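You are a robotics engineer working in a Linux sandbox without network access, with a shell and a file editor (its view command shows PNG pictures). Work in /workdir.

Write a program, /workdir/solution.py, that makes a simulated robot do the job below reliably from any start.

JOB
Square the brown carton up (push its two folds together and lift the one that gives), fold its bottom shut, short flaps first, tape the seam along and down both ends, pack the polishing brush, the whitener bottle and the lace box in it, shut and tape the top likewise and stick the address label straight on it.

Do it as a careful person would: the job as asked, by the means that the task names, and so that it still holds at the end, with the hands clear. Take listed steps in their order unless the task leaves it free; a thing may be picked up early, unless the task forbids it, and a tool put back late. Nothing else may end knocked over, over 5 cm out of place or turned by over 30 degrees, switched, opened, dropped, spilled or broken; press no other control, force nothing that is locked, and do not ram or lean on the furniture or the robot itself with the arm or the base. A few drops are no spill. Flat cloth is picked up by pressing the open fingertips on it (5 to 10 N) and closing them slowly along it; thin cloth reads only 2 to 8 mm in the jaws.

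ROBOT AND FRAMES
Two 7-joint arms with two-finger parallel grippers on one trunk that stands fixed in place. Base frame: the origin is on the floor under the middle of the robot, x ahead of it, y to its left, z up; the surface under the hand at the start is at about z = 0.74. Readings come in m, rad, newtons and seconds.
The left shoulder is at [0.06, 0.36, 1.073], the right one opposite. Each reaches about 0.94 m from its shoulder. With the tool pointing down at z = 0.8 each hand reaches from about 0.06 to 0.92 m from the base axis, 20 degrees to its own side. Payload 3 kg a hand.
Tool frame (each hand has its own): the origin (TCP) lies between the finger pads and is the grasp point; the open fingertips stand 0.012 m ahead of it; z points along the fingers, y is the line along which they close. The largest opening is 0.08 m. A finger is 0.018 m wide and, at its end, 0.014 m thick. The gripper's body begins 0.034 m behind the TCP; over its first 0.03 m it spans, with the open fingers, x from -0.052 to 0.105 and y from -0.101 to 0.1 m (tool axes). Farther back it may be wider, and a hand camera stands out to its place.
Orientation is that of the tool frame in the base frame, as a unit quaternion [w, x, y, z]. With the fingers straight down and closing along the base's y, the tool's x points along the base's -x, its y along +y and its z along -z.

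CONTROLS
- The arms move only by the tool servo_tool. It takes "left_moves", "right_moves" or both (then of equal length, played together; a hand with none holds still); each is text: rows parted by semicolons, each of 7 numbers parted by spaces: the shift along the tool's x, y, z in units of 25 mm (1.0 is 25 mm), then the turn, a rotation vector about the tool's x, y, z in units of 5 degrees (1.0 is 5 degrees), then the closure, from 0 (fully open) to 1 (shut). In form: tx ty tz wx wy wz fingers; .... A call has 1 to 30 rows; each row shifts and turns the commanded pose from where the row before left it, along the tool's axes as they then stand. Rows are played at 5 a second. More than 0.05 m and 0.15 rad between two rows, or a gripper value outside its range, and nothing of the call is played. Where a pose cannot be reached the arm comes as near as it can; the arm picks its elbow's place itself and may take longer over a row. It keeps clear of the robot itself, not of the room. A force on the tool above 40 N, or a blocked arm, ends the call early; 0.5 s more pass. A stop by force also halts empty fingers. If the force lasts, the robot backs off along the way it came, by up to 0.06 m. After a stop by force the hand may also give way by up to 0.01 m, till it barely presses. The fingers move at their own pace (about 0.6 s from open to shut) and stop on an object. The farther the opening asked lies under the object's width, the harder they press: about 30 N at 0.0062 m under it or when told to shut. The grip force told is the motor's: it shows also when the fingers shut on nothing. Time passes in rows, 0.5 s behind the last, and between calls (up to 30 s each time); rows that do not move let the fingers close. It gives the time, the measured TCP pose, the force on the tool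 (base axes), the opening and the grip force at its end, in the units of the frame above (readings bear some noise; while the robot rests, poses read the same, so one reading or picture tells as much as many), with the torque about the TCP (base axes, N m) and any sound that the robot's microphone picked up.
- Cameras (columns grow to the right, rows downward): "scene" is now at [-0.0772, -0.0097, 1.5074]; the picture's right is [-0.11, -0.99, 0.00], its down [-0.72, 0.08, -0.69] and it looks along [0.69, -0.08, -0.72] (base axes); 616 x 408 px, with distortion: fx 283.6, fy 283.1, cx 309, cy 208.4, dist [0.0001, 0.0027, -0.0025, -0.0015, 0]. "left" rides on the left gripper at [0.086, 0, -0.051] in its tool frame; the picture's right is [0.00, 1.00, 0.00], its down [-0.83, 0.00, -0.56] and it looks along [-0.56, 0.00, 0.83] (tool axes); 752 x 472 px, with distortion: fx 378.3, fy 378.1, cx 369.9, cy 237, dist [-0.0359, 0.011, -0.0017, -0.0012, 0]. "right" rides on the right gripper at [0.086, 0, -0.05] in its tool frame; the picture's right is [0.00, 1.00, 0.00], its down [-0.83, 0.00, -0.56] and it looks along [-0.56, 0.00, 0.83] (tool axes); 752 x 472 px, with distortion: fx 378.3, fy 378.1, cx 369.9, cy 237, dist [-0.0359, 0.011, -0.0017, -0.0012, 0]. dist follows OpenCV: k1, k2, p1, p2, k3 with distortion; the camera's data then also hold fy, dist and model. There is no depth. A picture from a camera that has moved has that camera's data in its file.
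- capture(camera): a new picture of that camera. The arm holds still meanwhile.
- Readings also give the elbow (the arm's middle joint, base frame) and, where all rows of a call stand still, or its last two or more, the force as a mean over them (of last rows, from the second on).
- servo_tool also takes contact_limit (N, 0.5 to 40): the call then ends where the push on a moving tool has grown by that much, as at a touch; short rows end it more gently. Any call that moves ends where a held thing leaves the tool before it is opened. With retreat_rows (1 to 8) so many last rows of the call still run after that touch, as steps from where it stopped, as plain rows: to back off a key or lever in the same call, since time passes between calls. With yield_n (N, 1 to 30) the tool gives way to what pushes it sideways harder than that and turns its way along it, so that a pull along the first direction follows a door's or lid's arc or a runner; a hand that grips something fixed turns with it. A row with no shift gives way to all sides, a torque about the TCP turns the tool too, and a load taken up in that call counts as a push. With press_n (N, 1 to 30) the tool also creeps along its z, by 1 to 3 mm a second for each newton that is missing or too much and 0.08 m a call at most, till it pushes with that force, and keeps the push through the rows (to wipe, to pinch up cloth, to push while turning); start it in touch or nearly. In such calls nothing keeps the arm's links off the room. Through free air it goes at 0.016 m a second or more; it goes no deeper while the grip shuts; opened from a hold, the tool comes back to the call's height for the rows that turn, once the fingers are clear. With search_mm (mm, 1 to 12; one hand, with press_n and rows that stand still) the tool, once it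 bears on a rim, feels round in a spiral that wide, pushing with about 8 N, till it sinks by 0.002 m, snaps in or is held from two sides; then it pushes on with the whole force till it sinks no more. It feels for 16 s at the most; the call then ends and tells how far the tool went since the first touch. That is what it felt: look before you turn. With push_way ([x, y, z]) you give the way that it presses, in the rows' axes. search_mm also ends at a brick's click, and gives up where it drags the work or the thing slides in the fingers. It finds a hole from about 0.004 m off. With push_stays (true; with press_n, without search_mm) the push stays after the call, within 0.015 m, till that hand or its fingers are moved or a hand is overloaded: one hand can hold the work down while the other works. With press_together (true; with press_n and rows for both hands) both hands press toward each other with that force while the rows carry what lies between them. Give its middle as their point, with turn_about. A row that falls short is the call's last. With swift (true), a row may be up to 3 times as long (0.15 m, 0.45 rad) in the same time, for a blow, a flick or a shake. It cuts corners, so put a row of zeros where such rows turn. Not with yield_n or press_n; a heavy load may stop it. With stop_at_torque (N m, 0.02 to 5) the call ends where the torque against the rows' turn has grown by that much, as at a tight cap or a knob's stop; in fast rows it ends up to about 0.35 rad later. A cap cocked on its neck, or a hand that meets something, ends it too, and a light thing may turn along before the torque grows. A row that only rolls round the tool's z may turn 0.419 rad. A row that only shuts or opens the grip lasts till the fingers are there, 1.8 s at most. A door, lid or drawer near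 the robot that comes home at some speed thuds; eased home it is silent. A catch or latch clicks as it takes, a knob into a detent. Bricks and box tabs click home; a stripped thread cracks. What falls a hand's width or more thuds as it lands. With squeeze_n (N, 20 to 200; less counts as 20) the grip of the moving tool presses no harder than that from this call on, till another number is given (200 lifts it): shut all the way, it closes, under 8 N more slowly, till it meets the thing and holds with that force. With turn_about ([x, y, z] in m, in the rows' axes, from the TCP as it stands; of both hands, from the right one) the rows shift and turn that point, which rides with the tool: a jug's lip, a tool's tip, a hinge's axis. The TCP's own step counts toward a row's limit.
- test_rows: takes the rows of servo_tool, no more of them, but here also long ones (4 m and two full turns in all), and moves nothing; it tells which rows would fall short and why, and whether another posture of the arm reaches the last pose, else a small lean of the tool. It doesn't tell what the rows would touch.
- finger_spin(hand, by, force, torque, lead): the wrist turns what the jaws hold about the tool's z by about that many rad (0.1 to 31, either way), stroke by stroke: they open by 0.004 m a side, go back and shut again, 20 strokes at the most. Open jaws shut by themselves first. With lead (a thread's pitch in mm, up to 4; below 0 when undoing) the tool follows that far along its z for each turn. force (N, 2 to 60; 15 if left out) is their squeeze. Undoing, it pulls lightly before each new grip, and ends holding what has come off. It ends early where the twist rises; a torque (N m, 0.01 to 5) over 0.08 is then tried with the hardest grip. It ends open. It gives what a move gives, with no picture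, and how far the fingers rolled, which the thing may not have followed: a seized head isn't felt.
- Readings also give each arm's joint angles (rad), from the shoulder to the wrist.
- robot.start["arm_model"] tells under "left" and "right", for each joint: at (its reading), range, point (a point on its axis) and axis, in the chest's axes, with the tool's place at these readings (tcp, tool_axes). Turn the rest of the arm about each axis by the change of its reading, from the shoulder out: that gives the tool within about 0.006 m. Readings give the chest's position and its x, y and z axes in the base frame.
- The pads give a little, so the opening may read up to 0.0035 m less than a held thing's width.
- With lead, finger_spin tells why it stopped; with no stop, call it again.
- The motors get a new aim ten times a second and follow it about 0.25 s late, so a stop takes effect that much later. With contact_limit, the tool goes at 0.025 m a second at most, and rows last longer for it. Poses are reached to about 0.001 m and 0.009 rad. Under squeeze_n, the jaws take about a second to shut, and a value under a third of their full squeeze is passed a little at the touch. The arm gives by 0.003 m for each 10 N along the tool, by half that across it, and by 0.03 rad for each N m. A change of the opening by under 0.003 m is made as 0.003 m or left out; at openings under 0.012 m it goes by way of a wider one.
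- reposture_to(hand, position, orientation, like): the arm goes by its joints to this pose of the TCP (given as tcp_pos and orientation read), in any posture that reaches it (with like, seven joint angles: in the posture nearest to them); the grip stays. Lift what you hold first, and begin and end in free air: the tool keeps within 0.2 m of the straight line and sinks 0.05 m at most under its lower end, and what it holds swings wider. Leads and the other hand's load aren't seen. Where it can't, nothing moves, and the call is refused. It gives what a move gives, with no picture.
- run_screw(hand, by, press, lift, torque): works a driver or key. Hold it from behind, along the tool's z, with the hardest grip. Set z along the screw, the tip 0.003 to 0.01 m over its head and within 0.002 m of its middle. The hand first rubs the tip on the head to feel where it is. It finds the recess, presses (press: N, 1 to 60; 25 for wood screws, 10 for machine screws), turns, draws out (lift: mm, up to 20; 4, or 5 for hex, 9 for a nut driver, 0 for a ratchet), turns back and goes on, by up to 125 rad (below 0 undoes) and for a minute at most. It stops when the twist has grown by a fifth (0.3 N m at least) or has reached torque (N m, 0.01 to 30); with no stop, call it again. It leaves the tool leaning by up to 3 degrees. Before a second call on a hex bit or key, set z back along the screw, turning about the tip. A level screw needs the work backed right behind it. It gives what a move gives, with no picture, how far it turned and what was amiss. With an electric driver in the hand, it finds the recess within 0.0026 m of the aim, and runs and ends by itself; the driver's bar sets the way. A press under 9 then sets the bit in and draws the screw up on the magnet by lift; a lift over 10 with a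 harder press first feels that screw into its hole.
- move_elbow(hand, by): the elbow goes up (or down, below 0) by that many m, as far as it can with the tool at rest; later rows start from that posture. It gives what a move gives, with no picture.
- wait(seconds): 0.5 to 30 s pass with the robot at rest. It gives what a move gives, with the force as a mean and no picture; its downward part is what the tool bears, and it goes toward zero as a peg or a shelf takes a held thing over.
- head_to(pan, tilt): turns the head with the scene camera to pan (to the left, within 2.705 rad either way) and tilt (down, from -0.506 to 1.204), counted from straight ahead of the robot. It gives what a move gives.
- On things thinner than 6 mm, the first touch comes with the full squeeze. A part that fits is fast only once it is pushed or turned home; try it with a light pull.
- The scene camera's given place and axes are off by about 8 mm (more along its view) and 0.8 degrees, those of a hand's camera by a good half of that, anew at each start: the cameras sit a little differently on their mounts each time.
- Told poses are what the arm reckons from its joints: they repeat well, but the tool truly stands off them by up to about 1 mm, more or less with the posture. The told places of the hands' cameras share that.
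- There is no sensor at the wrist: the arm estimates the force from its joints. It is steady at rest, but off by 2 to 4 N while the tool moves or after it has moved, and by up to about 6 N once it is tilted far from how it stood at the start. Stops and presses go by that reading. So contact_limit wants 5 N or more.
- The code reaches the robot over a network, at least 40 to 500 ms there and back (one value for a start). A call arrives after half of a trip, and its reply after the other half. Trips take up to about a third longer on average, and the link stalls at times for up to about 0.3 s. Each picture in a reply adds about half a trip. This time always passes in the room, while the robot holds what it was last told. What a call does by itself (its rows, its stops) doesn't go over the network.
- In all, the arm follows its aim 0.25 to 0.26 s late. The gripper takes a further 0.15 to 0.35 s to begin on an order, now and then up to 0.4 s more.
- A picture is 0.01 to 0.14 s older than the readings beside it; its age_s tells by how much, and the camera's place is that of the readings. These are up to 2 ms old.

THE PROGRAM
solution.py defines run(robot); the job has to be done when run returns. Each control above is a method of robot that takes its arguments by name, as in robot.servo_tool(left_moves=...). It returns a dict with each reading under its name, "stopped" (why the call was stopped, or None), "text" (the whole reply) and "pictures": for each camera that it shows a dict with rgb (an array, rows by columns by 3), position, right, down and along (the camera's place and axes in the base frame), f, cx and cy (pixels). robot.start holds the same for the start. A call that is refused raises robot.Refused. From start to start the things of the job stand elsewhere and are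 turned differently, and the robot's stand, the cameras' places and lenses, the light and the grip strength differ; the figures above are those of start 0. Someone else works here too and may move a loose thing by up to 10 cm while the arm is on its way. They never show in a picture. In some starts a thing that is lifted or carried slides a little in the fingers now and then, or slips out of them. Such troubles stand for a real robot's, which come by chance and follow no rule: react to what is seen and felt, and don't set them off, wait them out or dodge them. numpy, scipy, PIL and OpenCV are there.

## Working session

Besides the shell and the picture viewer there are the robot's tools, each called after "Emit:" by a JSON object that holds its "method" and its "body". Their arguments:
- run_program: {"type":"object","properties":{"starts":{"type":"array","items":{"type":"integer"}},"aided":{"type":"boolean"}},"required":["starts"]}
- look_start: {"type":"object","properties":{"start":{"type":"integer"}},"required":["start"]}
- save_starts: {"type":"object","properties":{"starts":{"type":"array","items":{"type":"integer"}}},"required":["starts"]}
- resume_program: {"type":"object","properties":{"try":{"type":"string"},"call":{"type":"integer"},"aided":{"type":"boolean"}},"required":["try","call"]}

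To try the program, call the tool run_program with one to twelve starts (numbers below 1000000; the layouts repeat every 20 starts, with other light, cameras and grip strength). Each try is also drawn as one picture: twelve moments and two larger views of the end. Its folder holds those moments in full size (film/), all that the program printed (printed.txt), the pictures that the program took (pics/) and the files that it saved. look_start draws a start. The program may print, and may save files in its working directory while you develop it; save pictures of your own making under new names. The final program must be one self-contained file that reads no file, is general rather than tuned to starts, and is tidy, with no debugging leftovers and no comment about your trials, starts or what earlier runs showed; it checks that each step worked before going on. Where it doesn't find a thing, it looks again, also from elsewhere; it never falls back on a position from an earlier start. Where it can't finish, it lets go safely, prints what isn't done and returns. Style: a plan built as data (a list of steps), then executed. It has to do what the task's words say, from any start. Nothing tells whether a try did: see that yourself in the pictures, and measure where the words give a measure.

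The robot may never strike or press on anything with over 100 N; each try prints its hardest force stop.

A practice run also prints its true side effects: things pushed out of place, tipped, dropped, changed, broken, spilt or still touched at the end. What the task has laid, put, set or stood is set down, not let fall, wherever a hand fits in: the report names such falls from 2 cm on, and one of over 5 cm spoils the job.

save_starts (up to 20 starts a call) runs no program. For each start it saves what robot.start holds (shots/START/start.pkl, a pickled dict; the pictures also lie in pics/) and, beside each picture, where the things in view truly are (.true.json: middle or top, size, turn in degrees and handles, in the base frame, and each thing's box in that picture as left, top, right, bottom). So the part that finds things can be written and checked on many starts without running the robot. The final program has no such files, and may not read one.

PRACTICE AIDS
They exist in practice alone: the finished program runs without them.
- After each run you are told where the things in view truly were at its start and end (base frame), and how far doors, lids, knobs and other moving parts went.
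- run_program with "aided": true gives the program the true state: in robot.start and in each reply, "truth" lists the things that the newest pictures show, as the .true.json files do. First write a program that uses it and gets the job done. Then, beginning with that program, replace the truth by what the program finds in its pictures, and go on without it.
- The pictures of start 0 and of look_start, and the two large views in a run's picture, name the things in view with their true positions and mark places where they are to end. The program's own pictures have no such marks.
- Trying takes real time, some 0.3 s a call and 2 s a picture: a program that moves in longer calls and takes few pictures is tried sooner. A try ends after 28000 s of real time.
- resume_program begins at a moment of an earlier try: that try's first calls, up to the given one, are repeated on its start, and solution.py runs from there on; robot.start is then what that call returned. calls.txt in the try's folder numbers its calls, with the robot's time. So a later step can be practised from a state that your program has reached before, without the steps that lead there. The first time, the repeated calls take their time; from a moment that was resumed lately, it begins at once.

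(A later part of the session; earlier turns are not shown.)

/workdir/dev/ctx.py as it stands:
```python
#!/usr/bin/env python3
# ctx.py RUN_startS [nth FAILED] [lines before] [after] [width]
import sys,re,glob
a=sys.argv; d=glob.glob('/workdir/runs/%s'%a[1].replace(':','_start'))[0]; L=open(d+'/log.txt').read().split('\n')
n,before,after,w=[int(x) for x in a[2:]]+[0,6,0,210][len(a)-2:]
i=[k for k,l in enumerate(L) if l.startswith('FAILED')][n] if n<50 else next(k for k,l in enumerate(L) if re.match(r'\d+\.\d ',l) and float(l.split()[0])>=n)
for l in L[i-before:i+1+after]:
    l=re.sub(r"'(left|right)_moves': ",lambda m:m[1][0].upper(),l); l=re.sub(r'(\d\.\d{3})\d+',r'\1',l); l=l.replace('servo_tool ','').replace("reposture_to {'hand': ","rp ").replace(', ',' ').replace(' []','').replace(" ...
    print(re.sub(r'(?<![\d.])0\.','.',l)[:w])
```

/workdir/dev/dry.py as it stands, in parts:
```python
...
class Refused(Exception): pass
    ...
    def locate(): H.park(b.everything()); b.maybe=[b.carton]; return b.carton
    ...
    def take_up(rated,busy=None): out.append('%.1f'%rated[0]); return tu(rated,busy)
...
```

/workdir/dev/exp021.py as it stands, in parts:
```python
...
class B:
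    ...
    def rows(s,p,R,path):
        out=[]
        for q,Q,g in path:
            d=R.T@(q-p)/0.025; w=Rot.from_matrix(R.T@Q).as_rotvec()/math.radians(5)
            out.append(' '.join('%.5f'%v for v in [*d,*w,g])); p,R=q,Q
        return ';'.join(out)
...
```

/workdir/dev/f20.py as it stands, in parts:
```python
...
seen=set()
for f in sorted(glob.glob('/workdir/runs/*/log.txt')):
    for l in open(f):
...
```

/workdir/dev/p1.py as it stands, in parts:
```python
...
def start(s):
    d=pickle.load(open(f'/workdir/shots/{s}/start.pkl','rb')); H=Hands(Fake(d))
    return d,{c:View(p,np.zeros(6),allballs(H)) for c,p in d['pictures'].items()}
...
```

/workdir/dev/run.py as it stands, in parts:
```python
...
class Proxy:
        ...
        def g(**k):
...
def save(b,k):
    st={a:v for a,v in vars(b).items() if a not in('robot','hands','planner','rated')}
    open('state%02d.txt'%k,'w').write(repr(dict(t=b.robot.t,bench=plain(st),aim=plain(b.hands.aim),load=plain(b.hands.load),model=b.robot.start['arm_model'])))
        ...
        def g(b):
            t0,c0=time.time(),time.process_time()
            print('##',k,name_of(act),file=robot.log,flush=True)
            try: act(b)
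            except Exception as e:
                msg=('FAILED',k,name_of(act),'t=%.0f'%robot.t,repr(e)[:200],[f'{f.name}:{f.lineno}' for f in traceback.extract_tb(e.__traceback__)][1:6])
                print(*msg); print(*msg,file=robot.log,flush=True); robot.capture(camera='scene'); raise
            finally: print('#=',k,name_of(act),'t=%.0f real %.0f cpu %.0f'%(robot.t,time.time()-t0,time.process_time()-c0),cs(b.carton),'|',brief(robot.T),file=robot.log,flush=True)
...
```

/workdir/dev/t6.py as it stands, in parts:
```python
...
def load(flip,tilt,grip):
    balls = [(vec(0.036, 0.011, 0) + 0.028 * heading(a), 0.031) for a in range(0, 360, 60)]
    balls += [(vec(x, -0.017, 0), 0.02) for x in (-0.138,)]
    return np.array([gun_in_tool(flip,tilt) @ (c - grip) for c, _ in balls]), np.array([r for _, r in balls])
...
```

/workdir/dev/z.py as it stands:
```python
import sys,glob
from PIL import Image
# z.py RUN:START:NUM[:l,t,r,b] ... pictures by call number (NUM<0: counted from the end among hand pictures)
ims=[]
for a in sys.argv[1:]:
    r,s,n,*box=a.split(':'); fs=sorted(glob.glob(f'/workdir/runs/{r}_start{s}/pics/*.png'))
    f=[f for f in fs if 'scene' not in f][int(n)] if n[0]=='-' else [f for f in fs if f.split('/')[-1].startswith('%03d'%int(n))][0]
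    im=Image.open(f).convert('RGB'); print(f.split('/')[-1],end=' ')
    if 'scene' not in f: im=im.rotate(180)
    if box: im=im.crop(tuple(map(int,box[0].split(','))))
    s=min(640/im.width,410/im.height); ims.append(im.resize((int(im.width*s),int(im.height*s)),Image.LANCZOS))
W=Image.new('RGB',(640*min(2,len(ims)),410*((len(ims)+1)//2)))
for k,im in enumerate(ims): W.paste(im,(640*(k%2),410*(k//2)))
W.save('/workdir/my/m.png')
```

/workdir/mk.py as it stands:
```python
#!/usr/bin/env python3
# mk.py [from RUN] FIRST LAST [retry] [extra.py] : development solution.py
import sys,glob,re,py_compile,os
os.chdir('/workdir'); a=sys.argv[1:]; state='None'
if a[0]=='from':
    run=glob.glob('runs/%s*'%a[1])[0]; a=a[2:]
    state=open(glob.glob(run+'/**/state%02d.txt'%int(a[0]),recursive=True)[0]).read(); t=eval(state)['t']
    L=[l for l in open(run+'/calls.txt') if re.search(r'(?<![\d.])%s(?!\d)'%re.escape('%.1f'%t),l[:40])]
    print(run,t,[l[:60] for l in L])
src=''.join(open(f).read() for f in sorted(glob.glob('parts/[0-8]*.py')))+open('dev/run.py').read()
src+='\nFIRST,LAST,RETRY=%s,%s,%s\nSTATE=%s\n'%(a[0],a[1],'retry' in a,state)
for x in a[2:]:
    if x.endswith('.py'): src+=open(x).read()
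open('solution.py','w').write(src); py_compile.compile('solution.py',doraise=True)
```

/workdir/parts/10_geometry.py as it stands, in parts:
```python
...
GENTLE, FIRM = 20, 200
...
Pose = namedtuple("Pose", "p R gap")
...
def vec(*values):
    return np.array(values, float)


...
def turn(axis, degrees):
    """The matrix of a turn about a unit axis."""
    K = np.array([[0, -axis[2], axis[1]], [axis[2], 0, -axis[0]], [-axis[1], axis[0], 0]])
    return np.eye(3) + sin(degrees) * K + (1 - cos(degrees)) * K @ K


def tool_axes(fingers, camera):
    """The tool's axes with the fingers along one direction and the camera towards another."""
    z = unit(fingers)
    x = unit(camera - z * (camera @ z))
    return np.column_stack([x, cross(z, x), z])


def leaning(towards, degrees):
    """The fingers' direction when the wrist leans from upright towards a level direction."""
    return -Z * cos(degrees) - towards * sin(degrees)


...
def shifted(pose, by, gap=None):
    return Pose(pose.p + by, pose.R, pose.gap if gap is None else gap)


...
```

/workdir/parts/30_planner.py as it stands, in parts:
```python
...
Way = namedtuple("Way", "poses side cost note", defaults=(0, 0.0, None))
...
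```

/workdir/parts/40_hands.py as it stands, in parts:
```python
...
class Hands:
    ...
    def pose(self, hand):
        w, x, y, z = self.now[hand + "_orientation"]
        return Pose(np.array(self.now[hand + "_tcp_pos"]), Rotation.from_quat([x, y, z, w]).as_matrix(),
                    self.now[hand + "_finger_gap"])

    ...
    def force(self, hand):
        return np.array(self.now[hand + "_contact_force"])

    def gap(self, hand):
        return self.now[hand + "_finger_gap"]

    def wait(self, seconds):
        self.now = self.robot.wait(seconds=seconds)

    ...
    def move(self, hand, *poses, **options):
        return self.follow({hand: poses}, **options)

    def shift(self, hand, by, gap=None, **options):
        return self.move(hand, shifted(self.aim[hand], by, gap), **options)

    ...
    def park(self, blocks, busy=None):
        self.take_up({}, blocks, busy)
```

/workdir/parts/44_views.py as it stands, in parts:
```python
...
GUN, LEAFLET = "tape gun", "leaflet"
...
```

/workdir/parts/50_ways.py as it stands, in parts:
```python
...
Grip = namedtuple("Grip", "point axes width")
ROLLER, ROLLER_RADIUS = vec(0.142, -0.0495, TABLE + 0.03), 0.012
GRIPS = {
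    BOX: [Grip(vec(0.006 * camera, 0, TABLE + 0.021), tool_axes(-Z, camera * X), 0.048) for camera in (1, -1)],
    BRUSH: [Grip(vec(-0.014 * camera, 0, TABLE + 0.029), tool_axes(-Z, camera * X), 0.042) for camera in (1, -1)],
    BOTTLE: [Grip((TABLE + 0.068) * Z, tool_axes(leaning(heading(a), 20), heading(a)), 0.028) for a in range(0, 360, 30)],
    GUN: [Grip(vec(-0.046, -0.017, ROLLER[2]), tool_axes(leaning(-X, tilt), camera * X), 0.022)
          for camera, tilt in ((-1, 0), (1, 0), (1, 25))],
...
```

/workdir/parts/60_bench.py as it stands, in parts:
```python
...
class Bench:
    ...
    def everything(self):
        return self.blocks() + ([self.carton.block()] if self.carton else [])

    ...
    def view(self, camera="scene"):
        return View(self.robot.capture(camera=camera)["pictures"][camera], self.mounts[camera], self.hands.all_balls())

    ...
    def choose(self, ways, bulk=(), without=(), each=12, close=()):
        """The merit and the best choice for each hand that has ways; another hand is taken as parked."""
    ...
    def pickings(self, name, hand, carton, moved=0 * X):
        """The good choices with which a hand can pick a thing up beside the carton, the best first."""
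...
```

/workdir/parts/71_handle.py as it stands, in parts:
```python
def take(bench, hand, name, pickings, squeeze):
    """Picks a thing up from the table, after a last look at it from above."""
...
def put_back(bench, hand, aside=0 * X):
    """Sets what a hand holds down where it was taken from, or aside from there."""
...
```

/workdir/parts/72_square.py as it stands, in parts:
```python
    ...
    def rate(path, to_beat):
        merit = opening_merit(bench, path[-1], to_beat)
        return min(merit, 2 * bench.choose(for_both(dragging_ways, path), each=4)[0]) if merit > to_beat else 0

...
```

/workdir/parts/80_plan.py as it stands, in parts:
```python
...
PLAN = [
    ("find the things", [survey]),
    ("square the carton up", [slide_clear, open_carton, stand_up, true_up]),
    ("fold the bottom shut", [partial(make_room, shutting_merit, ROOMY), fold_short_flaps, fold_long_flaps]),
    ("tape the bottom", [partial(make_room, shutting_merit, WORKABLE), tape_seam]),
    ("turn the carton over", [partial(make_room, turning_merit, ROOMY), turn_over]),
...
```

View /workdir/my/m.png

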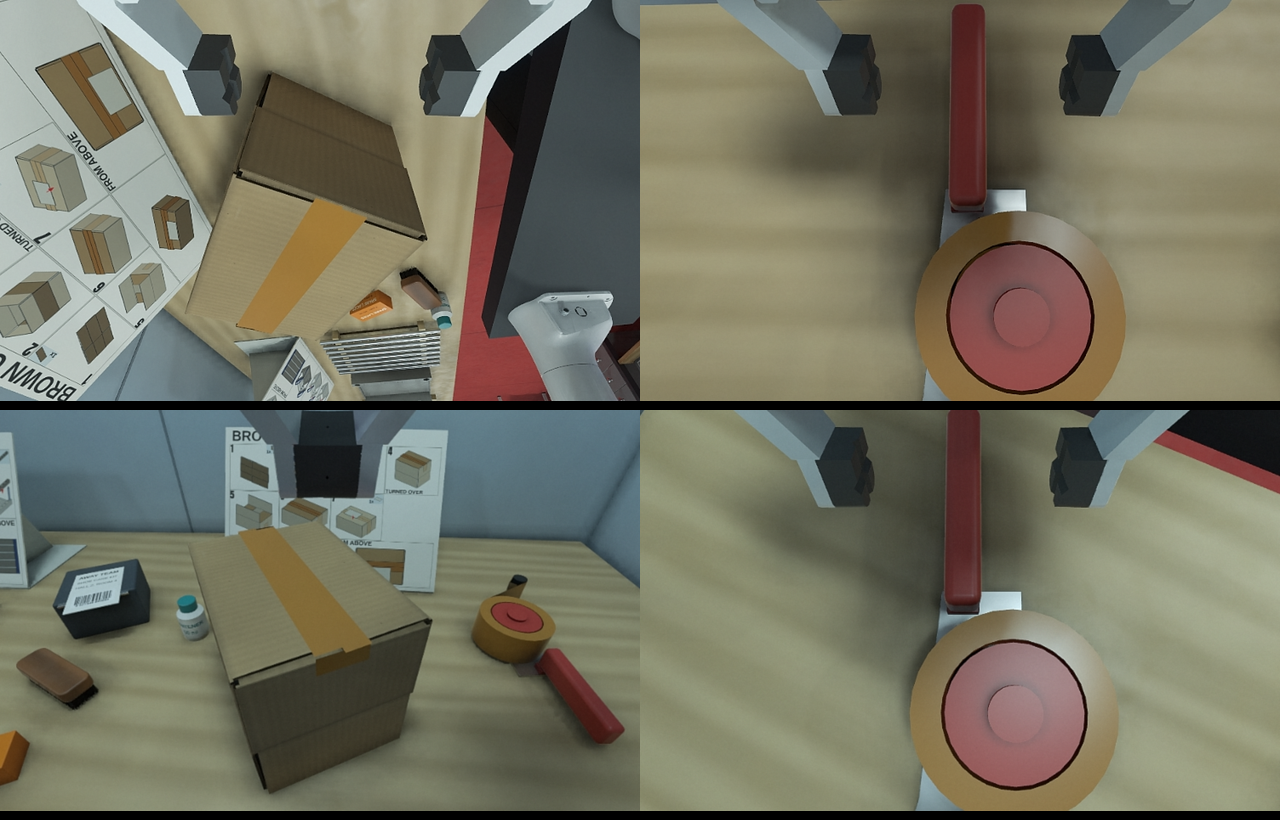

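```bash
cd /workdir; python3 dev/ctx.py 067:29 1 62 0 175 | grep -v " rp \|capture" | sed -e 's/ l p\[/ L[/' | cut -c1-170
```

```text
OTHER POSTURE [-.16 -.08 -.29  2.79  1.44  .16  1.3 ] [-.232 -.073 -.213 2.793 1.449 .164 1.3]
365.7 {R3} L[.419 .400 1.200] F[-.2 -.7 -.5] g.0/18 r p[.388 -.571 .880] F[-1.8 1.1 .5] g57.9/0
tape gun seen [.001 .001 .173] .824 1.014
368.8 {R4} L[.419 .400 1.200] F[-.2 -1.4 -.3] g.0/18 r p[.389 -.571 .825] F[1.0 -1.7 -.5] g57.9/0
371.9 {R12 'contact_limit': 10} L[.419 .400 1.200] F[-.7 -1.0 .2] g.0/18 r p[.389 -.570 .770] F[-.6 .0 1.1] g57.9/0
374.6 {R7 'squeeze_n': 200} L[.419 .400 1.200] F[-.5 -1.0 .2] g.0/18 r p[.388 -.570 .770] F[-1.9 .3 2.7] g22.0/23
377.2 {R8} L[.419 .400 1.200] F[-.8 -.6 .5] g.0/18 r p[.388 -.570 .88] F[-1.3 -2.5 -4.4] g22.0/23
OTHER POSTURE [ 2.03 -.83 -1.36  1.54  .46  1.37 -.98] [2.014 -.745 -1.415 1.527 .559 1.405 -1.033]
390.8 {L4} L[.420 .399 1.199] F[-1.7 -.6 .2] g80.0/0 r p[.619 -.045 1.158] F[-2.4 1.7 -2.7] g22.0/23
396.3 {L2} L[.446 -.265 .990] F[-1.3 -.1 .6] g80.0/0 r p[.619 -.045 1.158] F[-2.8 3.5 -5.1] g22.0/22
399.8 {L14} L[.446 -.266 .941] F[-1.3 .9 16.2] g56.9/0 r p[.618 -.045 1.158] F[-2.6 3.4 -5.1] g22.0/23
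401.7 {R6} L[.446 -.266 .941] F[-1.2 .8 16.3] g56.9/0 r p[.606 -.061 1.060] F[-1.4 4.1 -3.9] g22.0/23
406.2 {R19} L[.446 -.266 .941] F[-1.0 .7 16.3] g56.9/0 r p[.588 -.084 1.142] F[-1.8 3.5 -5.4] g22.0/23 ['heard: rip rip']
407.3 {R2} L[.446 -.266 .941] F[-1.2 .5 16.4] g56.9/0 r p[.585 -.087 1.140] F[-.4 3.5 -4.4] g22.0/23
408.4 {R2} L[.446 -.266 .941] F[-1.2 .7 16.4] g56.9/0 r p[.586 -.087 1.137] F[-1.3 5.2 -2.3] g22.0/23
409.4 {R2} L[.446 -.266 .941] F[-1.1 .6 16.4] g56.9/0 r p[.586 -.087 1.134] F[-.4 2.3 -5.7] g22.0/23
410.5 {R2} L[.446 -.266 .941] F[-1.1 .6 16.3] g56.9/0 r p[.586 -.087 1.130] F[-.4 2.7 -5.5] g22.0/24
411.6 {R2} L[.446 -.266 .941] F[-1.0 .1 16.0] g56.9/0 r p[.586 -.087 1.129] F[1.0 3.8 2.4] g22.0/23 ['heard: rip']
414.9 {R13} L[.446 -.265 .941] F[-.8 .8 16.1] g56.9/0 r p[.538 -.147 1.131] F[-.8 6.0 10.7] g22.0/23 ['heard: rip']
416.6 {L5} L[.445 -.265 1.027] F[-.7 -.3 -.7] g79.9/0 r p[.539 -.147 1.131] F[-1.5 3.4 11.2] g22.0/23
OTHER POSTURE [ .5  -.08  .14  1.83 -.08  1.31  .63] [.548 -.073 .096 1.826 -.084 1.307 .635]
430.0 {R27} L[.419 .400 1.199] F[-1.2 -.9 -.2] g79.9/0 r p[.414 -.305 1.111] F[-1.4 2.8 4.9] g22.3/23 ['heard: rip rip rip']
432.1 {L4} L[.419 .400 1.199] F[-1.4 -.9 -.1] g.0/18 r p[.414 -.305 1.111] F[-1.4 2.6 4.9] g22.3/23
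437.7 {L2} L[.528 -.155 .958] F[.1 .1 -.4] g.0/18 r p[.414 -.306 1.111] F[-3.0 4.6 5.8] g22.3/23
439.6 {L6} L[.529 -.155 .943] F[-.2 .5 15.4] g.0/18 r p[.414 -.306 1.111] F[-1.7 3.6 4.4] g22.3/22
444.5 {R21} L[.529 -.155 .942] F[-1.1 1.2 16.3] g.0/18 r p[.334 -.407 1.069] F[-1.0 2.5 -6.5] g22.1/23 ['heard: rip rip']
449.6 {R22} L[.529 -.155 .942] F[-.4 .5 15.7] g.0/18 r p[.349 -.386 1.027] F[-1.9 .0 -4.4] g23.0/23
452.3 {R9} L[.529 -.155 .942] F[-.6 .4 15.9] g.0/18 r p[.326 -.416 1.161] F[.4 4.0 -5.0] g23.0/23 ['heard: snap']
454.4 {L3} L[.528 -.156 .993] F[-.3 -.4 .7] g.0/18 r p[.326 -.416 1.161] F[-2.2 2.2 -4.1] g23.0/23
OTHER POSTURE [-.19 -.07 -.25  2.79  1.44  .16  1.3 ] [-.14 -.075 -.302 2.793 1.435 .155 1.306]
467.9 {R5} L[.419 .399 1.200] F[.4 .7 -.2] g.0/18 r p[.389 -.571 .789] F[.2 -.6 -5.9] g22.0/23
469.4 {R3} L[.42 .399 1.200] F[.3 .8 -.3] g.0/18 r p[.390 -.571 .777] F[-2.1 -1.2 -2.0] g22.0/23
471.5 {R7} L[.42 .399 1.200] F[.5 .6 -.3] g.0/18 r p[.389 -.571 .771] F[-.4 -2.1 .1] g22.0/23
473.4 {R4} L[.42 .399 1.200] F[.4 .6 -.3] g.0/18 r p[.389 -.571 .770] F[-2.0 -2.1 -.5] g58.0/0
475.1 {R5} L[.420 .399 1.200] F[.6 .6 -.5] g.0/19 r p[.39 -.570 .879] F[-.6 -.2 -2.0] g58.0/0
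OTHER POSTURE [-.62 -.08 -.17  2.58  1.    1.7   .55] [-.569 -.079 -.223 2.581 .998 1.693 .552]
FAILED 3 tape_seam t=484 Trouble('there are gaps in the tape') ['tape_seam:1922' 'check_tape:1936']
```

```bash
cd /workdir; cat > dev/tapes.py <<'E'
import sys,re,glob
# tapes.py RUNglob : the gun hand's calls on the two walls
for d in sorted(sum((glob.glob('/workdir/runs/'+a) for a in sys.argv[1:]),[])):
    L=open(d+'/log.txt').read().split('\n')
    def f(l):
        m=re.search(r' r p\[(.*?)\] F\[(.*?)\] g([\d.]+)/(\d+) (.*)',l); return 'F[%s] g%s/%s %s'%(m[2].replace(',',''),m[3],m[4],'rip'*0+str(m[5].count('rip'))+'r')
    for i,l in enumerate(L):
        if 'snap' in l and i>20:
            j=max(k for k in range(i) if 'tape gun seen' in L[k]); calls=[x for x in L[j:i] if "{'right_moves'" in x]
            print(d[-11:],l.split()[0],'near',f(calls[4]),'>',f(calls[5]),'| far',f(calls[-2]),'>',f(calls[-1]))
E
python3 dev/tapes.py '06[5-7]*'; grep -h "'heard" runs/067_start27/log.txt | wc -l; python3 - <<'E'
import pickle
print([round(pickle.load(open(f'/workdir/shots/{s}/start.pkl','rb'))['left_grasp_force'],1) for s in range(20)])
E
grep -h -o "g0.0/[0-9]*" runs/06[67]*/log.txt | sort | uniq -c | sort -rn | head -3;  for d in runs/06[67]*; do echo $d $(grep -h -o "g0.0/[0-9]*" $d/log.txt | sort | uniq -c | sort -rn | head -1) $(grep -h -o "g2[12].[0-9]/[0-9]*" $d/log.txt | sort | uniq -c | sort -rn | head -1); done
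```

```text
066_start21 318.1 near F[0.6 -1.4 -1.2] g22.0/32 0r > F[1.0 -0.3 -5.7] g22.0/32 2r | far F[-0.6 -2.1 -2.0] g22.0/32 2r > F[-2.0 -2.8 -2.7] g22.6/32 2r
067_start22 443.4 near F[-1.5 0.4 -2.4] g22.0/36 0r > F[-0.6 -0.9 -2.9] g22.0/36 2r | far F[-1.1 0.4 10.1] g22.2/36 3r > F[-2.6 -0.6 -1.5] g22.0/36 2r
067_start27 402.3 near F[-0.6 -0.7 -6.4] g21.9/22 0r > F[0.0 -0.3 -6.1] g21.9/22 1r | far F[2.4 -1.3 7.8] g21.9/22 1r > F[-0.1 0.1 7.7] g21.9/22 1r
067_start27 526.3 near F[0.1 -0.1 -3.9] g21.9/22 0r > F[-0.3 0.8 -6.9] g21.9/22 2r | far F[-2.2 2.9 -4.5] g23.1/23 0r > F[-1.7 1.4 -5.7] g23.1/22 0r
067_start27 694.0 near F[0.1 -0.5 -2.8] g21.9/22 0r > F[-1.4 -0.3 -4.6] g21.9/22 1r | far F[-0.1 -0.1 -2.6] g22.2/22 2r > F[-3.3 -1.7 -3.9] g22.5/23 0r
067_start29 452.3 near F[-1.4 4.1 -3.9] g22.0/23 0r > F[-1.8 3.5 -5.4] g22.0/23 2r | far F[-1.0 2.5 -6.5] g22.1/23 2r > F[-1.9 0.0 -4.4] g23.0/23 0r
067_start29 582.7 near F[-1.0 3.7 -3.9] g22.0/23 0r > F[-1.6 3.8 -4.2] g22.0/23 1r | far F[1.1 2.1 -3.7] g22.1/23 2r > F[-2.2 1.1 -3.7] g22.9/23 0r
067_start29 719.8 near F[-0.5 3.0 -3.5] g22.0/23 0r > F[-1.2 1.7 -5.3] g22.0/23 1r | far F[-1.0 3.2 -3.2] g22.1/23 2r > F[-1.0 1.2 -4.5] g22.9/23 0r
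067_start29 853.8 near F[-0.1 3.0 -2.5] g22.0/23 0r > F[-1.7 3.2 -5.2] g22.0/23 2r | far F[0.5 2.6 -3.5] g22.1/23 2r > F[-2.7 2.6 -3.7] g23.0/23 0r
067_start29 979.0 near F[-1.4 4.3 -1.6] g22.0/24 0r > F[-1.3 2.8 -4.3] g22.0/24 1r | far F[-0.7 3.6 -3.2] g22.1/23 2r > F[-2.0 0.6 -3.8] g22.9/23 0r
067_start32 411.6 near F[-1.7 3.0 -2.5] g22.0/38 0r > F[-1.1 2.5 -4.4] g22.0/38 2r | far F[-0.8 2.3 -5.3] g22.0/38 2r > F[4.1 2.8 -3.0] g22.2/38 2r
18
[0.2, 0.0, 0.1, 0.0, 0.1, 0.1, 0.1, 0.0, 0.1, 0.2, 0.0, 0.0, 0.1, 0.0, 0.1, 0.0, 0.1, 0.2, 0.1, 0.1]
    205 g0.0/18
    187 g0.0/25
    176 g0.0/17
runs/066_start21 144 g0.0/25 39 g22.0/32
runs/066_start27 33 g0.0/17
runs/066_start32
runs/066_start36 31 g0.0/26 15 g22.0/34
runs/067_start22 72 g0.0/28 32 g22.0/36
runs/067_start27 120 g0.0/17 122 g21.9/22
runs/067_start29 156 g0.0/18 144 g22.0/23
runs/067_start32 130 g0.0/30 74 g22.0/38
runs/067_start36 53 g0.0/26
runs/067_start39 15 g0.0/13Traceback (most recent call last):
  File "/workdir/dev/tapes.py", line 10, in <module>
    print(d[-11:],l.split()[0],'near',f(calls[4]),'>',f(calls[5]),'| far',f(calls[-2]),'>',f(calls[-1]))
                                                        ~~~~~^^^
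IndexError: list index out of range
```

```bash
cd /workdir
cat dev/run.py; python3 dev/z.py 067:29:21:200,100,600,400 067:29:18:150,50,650,420
```

```text
# ---- development harness
import pickle,base64,time,traceback,json
np.set_printoptions(precision=3,suppress=True,linewidth=200)
class Proxy:
    def __init__(s,r): s.r=r; s.start=r.start; s.Refused=r.Refused; s.T={}; s.q={}; s.log=open('log.txt','w'); s.ql=open('joints.txt','w'); s.t=r.start.get('time_s',0)
    def __getattr__(s,n):
        f=getattr(s.r,n)
        def g(**k):
            try: o=f(**k)
            except s.Refused as e: print('REFUSED',n,{a:np.round(b,3) if isinstance(b,list) else b for a,b in k.items()},'from',s.q.get(k.get('hand')),e,file=s.log,flush=True); raise
            s.q={h:o.get(h+'_joint angles',s.q.get(h)) for h in HANDS}
            if 'like' in k and np.abs(np.array(k['like'])-s.q[k['hand']]).max()>0.05: print('OTHER POSTURE',np.round(k['like'],2),s.q[k['hand']],file=s.log)
            s.t=o.get('time_s',s.t)
            if n!='capture': print(n,s.t,s.q,file=s.ql,flush=True)
            if o.get('truth'): s.T={t['name']:t for t in o['truth']}
            extra=[l for l in o['text'].split('\n') if l and not l.startswith(("left","right","chest","head","time_s","truth","stops so far"))]
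            print('%.1f'%s.t,n,{a:(b.count(';')+1 if isinstance(b,str) and 'moves' in a else b) for a,b in k.items() if a not in('position','orientation','like')},*('%s p%s F%s g%.1f/%.0f'%(h[0],o.get(h+'_tcp_pos'),o.get(h+'_contact_force'),1000*o.get(h+'_finger_gap',0),o.get(h+'_grasp_force',0)) for h in HANDS if n!='capture'),str(extra)[:300] if n!='capture' else brief(s.T),file=s.log,flush=True)
            return o
        return g
def brief(T):
    c=T.get("brown carton",{})
    return '%s %s/%s '%(c.get('centre'),c.get('yaw'),c.get('tilt'))+" ".join("".join(w[0] for w in n.split()[2:]).upper()+"=%.0f"%t["now"] for n,t in T.items() if ("flap" in n and abs(t["now"])>2) or "left wall" in n)
def cs(c): return c and '%s %.4f %.4f yaw %.1f sh %.1f fl %s'%(c.stance,c.x,c.y,c.yaw,c.shear,np.round(c.flaps))
def plain(v):
    if isinstance(v,tuple) and hasattr(v,'_fields'): return ('NT',type(v).__name__,[plain(x) for x in v])
    if isinstance(v,np.ndarray): return ('A',v.tolist())
    if isinstance(v,dict): return {k:plain(x) for k,x in v.items()}
    if isinstance(v,list): return [plain(x) for x in v]
    if isinstance(v,tuple): return ('T',[plain(x) for x in v])
    if isinstance(v,np.generic): return v.item()
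    return v
def unplain(v):
    if isinstance(v,tuple): return globals()[v[1]](*map(unplain,v[2])) if v[0]=='NT' else np.array(v[1]) if v[0]=='A' else tuple(map(unplain,v[1]))
    if isinstance(v,dict): return {k:unplain(x) for k,x in v.items()}
    if isinstance(v,list): return [unplain(x) for x in v]
    return v
def save(b,k):
    st={a:v for a,v in vars(b).items() if a not in('robot','hands','planner','rated')}
    open('state%02d.txt'%k,'w').write(repr(dict(t=b.robot.t,bench=plain(st),aim=plain(b.hands.aim),load=plain(b.hands.load),model=b.robot.start['arm_model'])))
def restore(robot,S):
    robot.start['arm_model']=S['model']
    if 'left_tcp_pos' not in robot.start or 'chest position' not in robot.start: robot.start.update(robot.wait(seconds=0.5))
    b=Bench(robot); vars(b).update(unplain(S['bench'])); b.hands.aim=unplain(S['aim'])
    b.hands.load={h:(np.array(l[0]).reshape(-1,3),np.array(l[1])) for h,l in unplain(S['load']).items()}
    return b
_View=View.__init__
def _view(self,picture,mount,balls,n=[0]):
    _View(self,picture,mount,balls); n[0]+=1
    pickle.dump(({k:(cv2.imencode('.png',v)[1] if k=='rgb' else v) for k,v in picture.items()},mount.copy(),balls),open('view%03d.pkl'%n[0],'wb'))
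View.__init__=_view
def name_of(act): return act.__name__ if hasattr(act,'__name__') else act.func.__name__
def run(robot):
    robot=Proxy(robot)
    b=restore(robot,STATE) if STATE else Bench(robot)
    def logged(k,act):
        def g(b):
            t0,c0=time.time(),time.process_time()
            print('##',k,name_of(act),file=robot.log,flush=True)
            try: act(b)
            except Exception as e:
                msg=('FAILED',k,name_of(act),'t=%.0f'%robot.t,repr(e)[:200],[f'{f.name}:{f.lineno}' for f in traceback.extract_tb(e.__traceback__)][1:6])
                print(*msg); print(*msg,file=robot.log,flush=True); robot.capture(camera='scene'); raise
            finally: print('#=',k,name_of(act),'t=%.0f real %.0f cpu %.0f'%(robot.t,time.time()-t0,time.process_time()-c0),cs(b.carton),'|',brief(robot.T),file=robot.log,flush=True)
        return g
    for k,(text,acts) in list(enumerate(PLAN))[FIRST:LAST]:
        acts=[logged(k,a) for a in acts]
        try: ok=carry_out(b,text,acts) if RETRY else ([a(b) for a in acts],True)[1]
        except Exception as e: ok=False; print(repr(e)[:200],[f'{f.name}:{f.lineno}' for f in traceback.extract_tb(e.__traceback__)][-3:])
        if not ok: print('GAVE UP at',k,text); return
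        save(b,k+1)
    print('ALL DONE',cs(b.carton),'|',brief(robot.T))
021_right.png 018_right.png 
```

View /workdir/my/m.png

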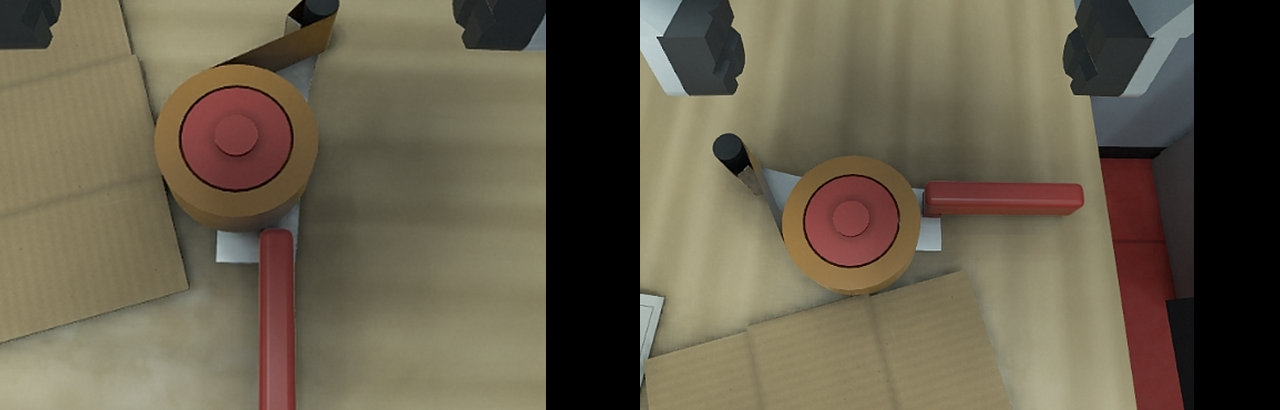

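```bash
cd /workdir; cat > dev/x_cap.py <<'E'
def capacity(b):
    H=b.hands
    for x,tilt,camera in ((-0.046,0,-1),(-0.031,0,-1),(-0.034,25,1)):
        grip=Grip(vec(x,-0.017,ROLLER[2]),tool_axes(leaning(-X,tilt),camera*X),0.022); GRIPS[GUN]=[grip]; b.rated={}
        for _ in range(3):
            try: take(b,'right',GUN,b.pickings(GUN,'right',b.carton),FIRM); break
            except Trouble as e: print(e)
        axes=turn(Z,90); roller=vec(0.47,-0.05,1.12)
        P=Pose(roller+axes@(grip.point-ROLLER),axes@grip.axes,0.0)
        b.take_up(b.choose({'right':[Way([P])]},each=60)); H.wait(1)
        print('grip',x,tilt,'weight',H.force('right'),H.now['right_torque'],H.gap('right'),H.now['right_grasp_force'])
        for s in (1,-1):
            L=Pose(roller+s*0.034*X+0.0*Z,tool_axes(-Z,Y),0.0); H.grip({'left':0})
            b.take_up((1,{'left':b.planner.rate('left',[Way([shifted(L,0.08*Z),L])],[],each=60)[0]}),busy='right'); H.move('left',L,step=0.02,hold=3); H.wait(1)
            f0,t0=H.force('left'),np.array(H.now['right_torque']); rows=[]
            for k in range(12):
                H.shift('right',s*0.003*X,hold=2); rows.append((s*(H.force('left')-f0)[0],s*(np.array(H.now['right_torque'])-t0)[2],1000*H.gap('right')))
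            H.move('right',P,step=0.01,hold=2); rows=np.array(rows)
            print(' ',s,'F',rows[:,0].round(1),'\n   T',rows[:,1].round(2),'\n   g',rows[:,2].round(1),'after',H.gap('right'))
            H.move('left',shifted(L,0.08*Z),step=0.02)
        H.park(b.everything(),busy='right'); put_back(b,'right'); H.wait(1); print('empty',H.force('right'),H.now['right_torque']); b.locate()
PLAN[3]=('x',[capacity])
E
./mk.py from 067_start29 3 4 dev/x_cap.py
```

```text
runs/067_start29 358.0 ['138 358.0 s reposture_to\n']
```

```bash
cd /workdir; sed -n 137,141p runs/067_start29/calls.txt
```

```text
137 355.9 s reposture_to
138 358.0 s reposture_to
139 358.2 s capture
140 362.1 s reposture_to
141 364.0 s reposture_to
```

Emit:
{"method": "resume_program", "body": {"try": "067_start29", "call": 139, "aided": true}}

```text
start 29: the program ran to its end; ended at 416 s after 35 calls; force stops 0; side effects: wj gun is still touched; picture: runs/068_start29/film.png
truly, at the start (base frame, m): brown carton middle [0.431, -0.201, 0.742], turned -74.0 degrees; polishing brush middle [0.38, 0.015, 0.759], turned 113.0 degrees; brown carton inside top [0.388, -0.213, 0.828], turned -74.0 degrees; whitener bottle middle [0.315, 0.192, 0.775], turned 179.0 degrees; lace box middle [0.453, 0.2, 0.755], turned 30.0 degrees; address label middle [0.58, 0.053, 0.815], turned -58.0 degrees; brown carton back wall middle [0.477, -0.364, 0.752], turned to 178.0 degrees (shut 90.0, open 0.0); brown carton back top flap middle [0.568, -0.338, 0.752], turned to 0.0 degrees (shut 90.0, open 0.0); brown carton back bottom flap middle [0.387, -0.39, 0.752], turned to 0.0 degrees (shut 90.0, open 0.0); brown carton front top flap middle [0.521, -0.175, 0.742], turned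 to 0.0 degrees (shut 90.0, open 0.0); leaflet middle [0.757, -0.293, 0.873], turned -97.0 degrees; brown carton left wall middle [0.421, -0.167, 0.749], turned to 2.0 degrees (shut 90.0, open 0.0); brown carton left top flap middle [0.508, -0.142, 0.749], turned to 0.0 degrees (shut 90.0, open 0.0); label feeder middle [0.602, 0.067, 0.777], turned -58.0 degrees; brown carton front bottom flap middle [0.341, -0.226, 0.742], turned to 0.0 degrees (shut 90.0, open 0.0); brown carton left bottom flap middle [0.335, -0.191, 0.749], turned to 0.0 degrees (shut 90.0, open 0.0)
truly, at the end (base frame, m): brown carton middle [0.431, -0.141, 0.876], turned -128.0 degrees; polishing brush middle [0.341, 0.146, 0.759], turned 113.0 degrees; whitener bottle middle [0.304, 0.218, 0.775], turned 177.0 degrees; lace box middle [0.453, 0.2, 0.755], turned 30.0 degrees; address label middle [0.58, 0.053, 0.815], turned -58.0 degrees; red tape gun middle [0.42, -0.194, 1.103], turned 90.0 degrees; brown carton front bottom flap middle [0.457, -0.161, 0.956], turned to 47.7 degrees (shut 90.0, open 0.0); brown carton back bottom flap middle [0.537, -0.234, 0.955], turned to 50.3 degrees (shut 90.0, open 0.0); brown carton right bottom flap middle [0.449, -0.261, 0.915], turned to 100.5 degrees (shut 90.0, open 0.0); brown carton right wall middle [0.422, -0.293, 0.876], turned to 87.7 degrees (shut 90.0, open 0.0); brown carton back wall middle [0.563, -0.254, 0.876], turned to 92.3 degrees (shut 90.0, open 0.0); brown carton left wall middle [0.573, -0.102, 0.876], turned to 87.7 degrees (shut 90.0, open 0.0); brown carton right top flap middle [0.422, -0.293, 0.787], turned to 0.2 degrees (shut 90.0, open 0.0); brown carton front top flap middle [0.432, -0.142, 0.783], turned to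 0.7 degrees (shut 90.0, open 0.0); brown carton back top flap middle [0.563, -0.254, 0.783], turned to 1.0 degrees (shut 90.0, open 0.0); brown carton left top flap middle [0.574, -0.101, 0.787], turned to -1.3 degrees (shut 90.0, open 0.0)
truly, parts that move: brown carton back wall turns from 90 (shut) to 0 (open) degrees: 178 at the start, 45 to 178 on the way, 92.3 at the end; brown carton back top flap turns from 90 (shut) to 0 (open) degrees: 0 at the start, -2.5 to 1.4 on the way, 1 at the end; brown carton back bottom flap turns from 90 (shut) to 0 (open) degrees: 0 at the start, -5.9 to 87.6 on the way, 50.3 at the end; brown carton front top flap turns from 90 (shut) to 0 (open) degrees: 0 at the start, 0 to 2.9 on the way, 0.7 at the end; brown carton left wall turns from 90 (shut) to 0 (open) degrees: 2 at the start, 2 to 135 on the way, 87.7 at the end; brown carton left top flap turns from 90 (shut) to 0 (open) degrees: 0 at the start, -1.3 to 0 on the way, -1.3 at the end; brown carton front bottom flap turns from 90 (shut) to 0 (open) degrees: 0 at the start, 0 to 83.6 on the way, 47.7 at the end; brown carton left bottom flap turns from 90 (shut) to 0 (open) degrees: 0 at the start, -0.7 to 157.5 on the way, 100.7 at the end
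grip -0.046 0 weight [-1.9  0.9 -3.9] [-0.25, -0.4, 0.0] 0.022 23.2
  1 F [-0.2 -0.2 -0.2 -0.1 -0.2 -0.2 -0.1 -0.1 -0.1 -0.2 -0.4 -0.4] 
   T [0.03 0.01 0.01 0.04 0.07 0.09 0.15 0.17 0.1  0.03 0.06 0.08] 
   g [22. 22. 22. 22. 22. 22. 22. 22. 22. 22. 22. 22.] after 0.022
FAILED 3 capacity t=416 Trouble('the arms found no free way') ['capacity:2246', 'take_up:1465', 'take_up:576', 'fail:417']
Trouble('the arms found no free way') ['take_up:1465', 'take_up:576', 'fail:417']
GAVE UP at 3 x
```

```bash
cd /workdir; ls runs/068_start29/film runs/068_start29/pics | tr '\n' ' '; grep -n "tape gun" runs/068_start29/pics/*.json | cut -c1-300 | tail -3; python3 - <<'E'
from PIL import Image
import glob
fs=sorted(glob.glob('/workdir/runs/068_start29/film/*'))
print([ (f.split('/')[-1],Image.open(f).size) for f in fs][-3:])
ims=[Image.open(f).convert('RGB') for f in fs[-2:]]
W=Image.new('RGB',(sum(i.width for i in ims),max(i.height for i in ims)))
x=0
for i in ims: W.paste(i,(x,0)); x+=i.width
W.thumbnail((1300,600)); W.save('/workdir/my/m.png')
E
```

```text
runs/068_start29/film: 00_0s.png 01_20s.png 02_47s.png 03_83s.png 04_133s.png 05_158s.png 06_193s.png 07_233s.png 08_274s.png 09_344s.png 10_384s.png 11_416s.png  runs/068_start29/pics: 169_scene.json 169_scene.png 172_scene.json 172_scene.png 173_right.json 173_right.png 206_scene.json 206_scene.png [('09_344s.png', (640, 400)), ('10_384s.png', (640, 400)), ('11_416s.png', (640, 400))]
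```

View /workdir/my/m.png

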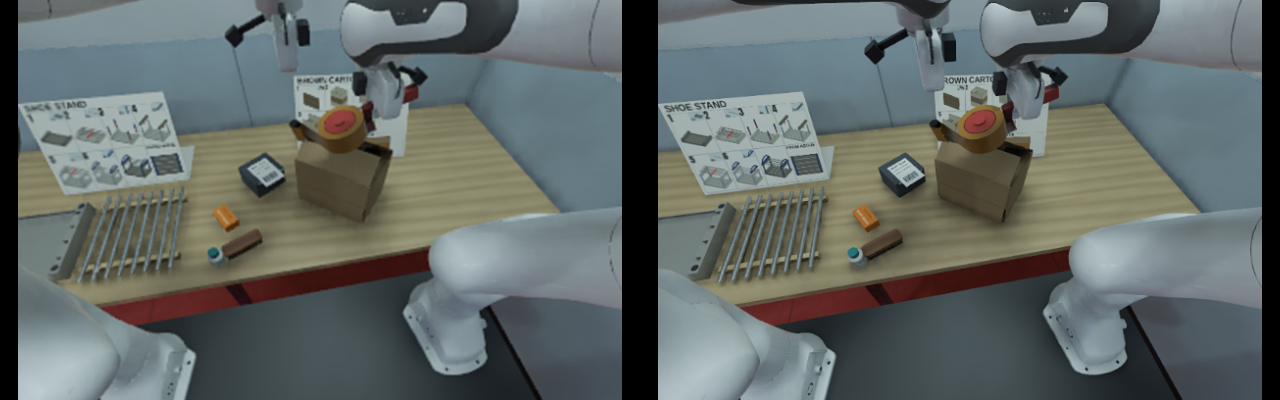

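```bash
cd /workdir; cat > dev/x_cap.py <<'E'
def gun_in_hand(b):
    b.view(); t=b.robot.T.get('red tape gun'); P=b.hands.pose('right')
    return t and (((np.array(t['centre'])-P.p)@P.R).round(4).tolist(),t.get('yaw'),t.get('tilt'))
def capacity(b):
    H=b.hands
    for x,tilt,camera in ((-0.034,25,1),(-0.031,0,1),(-0.031,15,-1)):
        grip=Grip(vec(x,-0.017,ROLLER[2]),tool_axes(leaning(-X,tilt),camera*X),0.022); GRIPS[GUN]=[grip]; b.rated={}
        for _ in range(3):
            try: take(b,'right',GUN,b.pickings(GUN,'right',b.carton),FIRM); break
            except Trouble as e: print(e)
        print('grip',x,tilt,camera,'lifted',gun_in_hand(b))
        axes=turn(Z,90); roller=vec(0.47,-0.05,1.12)
        P=Pose(roller+axes@(grip.point-ROLLER),axes@grip.axes,0.0)
        b.take_up(b.choose({'right':[Way([P])]},each=60)); H.wait(1)
        print(' there',gun_in_hand(b),H.force('right'),H.now['right_grasp_force'])
        H.grip({'left':0}); b.take_up((1,{'left':b.planner.rate('left',[Way([Pose(roller+0.08*Z,tool_axes(-Z,Y),0.0)])],[],each=60)[0]}),busy='right')
        for s in (1,-1):
            L=Pose(roller+s*0.034*X-0.01*Z,tool_axes(-Z,Y),0.0)
            H.move('left',shifted(L,0.08*Z),L,step=0.02,hold=3); H.wait(1)
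            f0,t0=H.force('left'),np.array(H.now['right_torque']); rows=[]
            for k in range(12):
                H.shift('right',s*0.003*X,hold=2); rows.append((s*(H.force('left')-f0)[0],s*(np.array(H.now['right_torque'])-t0)[2],1000*H.gap('right')))
            H.move('right',P,step=0.01,hold=2); rows=np.array(rows)
            print(' ',s,'F',rows[:,0].round(1),'\n   T',rows[:,1].round(2),'\n   g',rows[:,2].round(1),'after',H.gap('right'),gun_in_hand(b))
            H.move('left',shifted(L,0.08*Z),step=0.02)
        H.park(b.everything(),busy='right'); put_back(b,'right'); H.wait(1); b.locate()
PLAN[3]=('x',[capacity])
E
./mk.py from 067_start29 3 4 dev/x_cap.py
```

```text
runs/067_start29 358.0 ['138 358.0 s reposture_to\n']
```

Emit:
{"method": "resume_program", "body": {"try": "067_start29", "call": 139, "aided": true}}

```text
start 29: the program ran to its end; ended at 542 s after 120 calls; force stops 0; side effects: none; picture: runs/069_start29/film.png
truly, at the start (base frame, m): brown carton middle [0.431, -0.201, 0.742], turned -74.0 degrees; polishing brush middle [0.38, 0.015, 0.759], turned 113.0 degrees; brown carton inside top [0.388, -0.213, 0.828], turned -74.0 degrees; whitener bottle middle [0.315, 0.192, 0.775], turned 179.0 degrees; lace box middle [0.453, 0.2, 0.755], turned 30.0 degrees; address label middle [0.58, 0.053, 0.815], turned -58.0 degrees; brown carton back wall middle [0.477, -0.364, 0.752], turned to 178.0 degrees (shut 90.0, open 0.0); brown carton back top flap middle [0.568, -0.338, 0.752], turned to 0.0 degrees (shut 90.0, open 0.0); brown carton back bottom flap middle [0.387, -0.39, 0.752], turned to 0.0 degrees (shut 90.0, open 0.0); brown carton front top flap middle [0.521, -0.175, 0.742], turned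 to 0.0 degrees (shut 90.0, open 0.0); leaflet middle [0.757, -0.293, 0.873], turned -97.0 degrees; brown carton left wall middle [0.421, -0.167, 0.749], turned to 2.0 degrees (shut 90.0, open 0.0); brown carton left top flap middle [0.508, -0.142, 0.749], turned to 0.0 degrees (shut 90.0, open 0.0); label feeder middle [0.602, 0.067, 0.777], turned -58.0 degrees; brown carton front bottom flap middle [0.341, -0.226, 0.742], turned to 0.0 degrees (shut 90.0, open 0.0); brown carton left bottom flap middle [0.335, -0.191, 0.749], turned to 0.0 degrees (shut 90.0, open 0.0)
truly, at the end (base frame, m): brown carton middle [0.431, -0.141, 0.876], turned -128.0 degrees; polishing brush middle [0.341, 0.146, 0.759], turned 113.0 degrees; brown carton inside top [0.5, -0.195, 0.921], turned -128.0 degrees; whitener bottle middle [0.304, 0.218, 0.775], turned 177.0 degrees; lace box middle [0.453, 0.2, 0.755], turned 30.0 degrees; address label middle [0.58, 0.053, 0.815], turned -58.0 degrees; brown carton front bottom flap middle [0.457, -0.161, 0.956], turned to 47.7 degrees (shut 90.0, open 0.0); brown carton back bottom flap middle [0.537, -0.234, 0.955], turned to 50.3 degrees (shut 90.0, open 0.0); brown carton right bottom flap middle [0.449, -0.261, 0.915], turned to 100.5 degrees (shut 90.0, open 0.0); brown carton left bottom flap middle [0.546, -0.134, 0.915], turned to 100.7 degrees (shut 90.0, open 0.0); brown carton right wall middle [0.422, -0.293, 0.876], turned to 87.7 degrees (shut 90.0, open 0.0); brown carton back wall middle [0.563, -0.254, 0.876], turned to 92.3 degrees (shut 90.0, open 0.0); brown carton left wall middle [0.573, -0.102, 0.876], turned to 87.7 degrees (shut 90.0, open 0.0); brown carton right top flap middle [0.422, -0.293, 0.787],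 turned to 0.2 degrees (shut 90.0, open 0.0); brown carton front top flap middle [0.432, -0.142, 0.783], turned to 0.7 degrees (shut 90.0, open 0.0); brown carton back top flap middle [0.563, -0.254, 0.783], turned to 1.0 degrees (shut 90.0, open 0.0)
truly, parts that move: brown carton back wall turns from 90 (shut) to 0 (open) degrees: 178 at the start, 92.3 to 178 on the way, 92.3 at the end; brown carton back top flap turns from 90 (shut) to 0 (open) degrees: 0 at the start, 0 to 1 on the way, 1 at the end; brown carton back bottom flap turns from 90 (shut) to 0 (open) degrees: 0 at the start, 0 to 50.3 on the way, 50.3 at the end; brown carton front top flap turns from 90 (shut) to 0 (open) degrees: 0 at the start, 0 to 0.7 on the way, 0.7 at the end; brown carton left wall turns from 90 (shut) to 0 (open) degrees: 2 at the start, 2 to 87.7 on the way, 87.7 at the end; brown carton left top flap turns from 90 (shut) to 0 (open) degrees: 0 at the start, -1.3 to 0 on the way, -1.3 at the end; brown carton front bottom flap turns from 90 (shut) to 0 (open) degrees: 0 at the start, 0 to 47.7 on the way, 47.7 at the end; brown carton left bottom flap turns from 90 (shut) to 0 (open) degrees: 0 at the start, 0 to 100.7 on the way, 100.7 at the end
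grip -0.034 25 1 lifted ([0.0303, -0.0172, 0.0161], -1.0, 0)
 there ([0.0292, -0.0169, 0.0182], 90.0, 3) [-3.3  0.5 -4.1] 23.1
  1 F [0.8 2.5 3.5 4.3 5.1 5.6 5.9 6.  6.3 6.2 6.2 6.6] 
   T [0.06 0.4  0.59 0.87 0.98 1.08 1.09 1.08 1.1  1.1  1.1  1.05] 
   g [22.  22.  22.  22.  22.1 22.3 22.6 22.7 22.9 23.2 23.5 23.6] after 0.0221 ([0.0289, -0.0174, 0.0206], 90.0, 4)
  -1 F [-0.   0.6  2.1  3.8  4.6  5.5  6.   6.3  6.7  6.4  6.5  6.4] 
   T [-0.02  0.05  0.18  0.47  0.67  0.78  0.87  0.95  0.95  0.93  0.94  1.03] 
   g [22.1 22.  22.  22.  22.  22.1 22.3 22.4 22.7 23.2 23.5 23.9] after 0.022 ([0.0286, -0.0174, 0.0221], 90.0, 6)
the tape gun is not under the hand
the tape gun is not under the hand
the tape gun is not under the hand
grip -0.031 0 1 lifted ([0.0333, -0.0168, 0.1112], -1.0, 0)
 there None [-0.9 -2.   0.6] 0.0
  1 F [ 0.2  0.2  0.2  0.2  0.2 -0.1 -0.2  0.  -0.1 -0.2 -0.2 -0.3] 
   T [ 0.04  0.02  0.02  0.03  0.07  0.06  0.04 -0.06 -0.02  0.02  0.09  0.07] 
   g [58. 58. 58. 58. 58. 58. 58. 58. 58. 58. 58. 58.] after 0.0 None
  -1 F [-0.   0.2  0.4  0.5  0.3  0.3  0.3  0.3  0.4  0.4  0.4  0.4] 
   T [-0.02 -0.    0.01  0.02  0.06  0.09  0.1   0.08  0.13  0.1   0.08  0.06] 
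   g [0. 0. 0. 0. 0. 0. 0. 0. 0. 0. 0. 0.] after 0.0 None
FAILED 3 capacity t=542 KeyError('right') ['capacity:2258', 'put_back:1562']
KeyError('right') ['g:2217', 'capacity:2258', 'put_back:1562']
GAVE UP at 3 x
```

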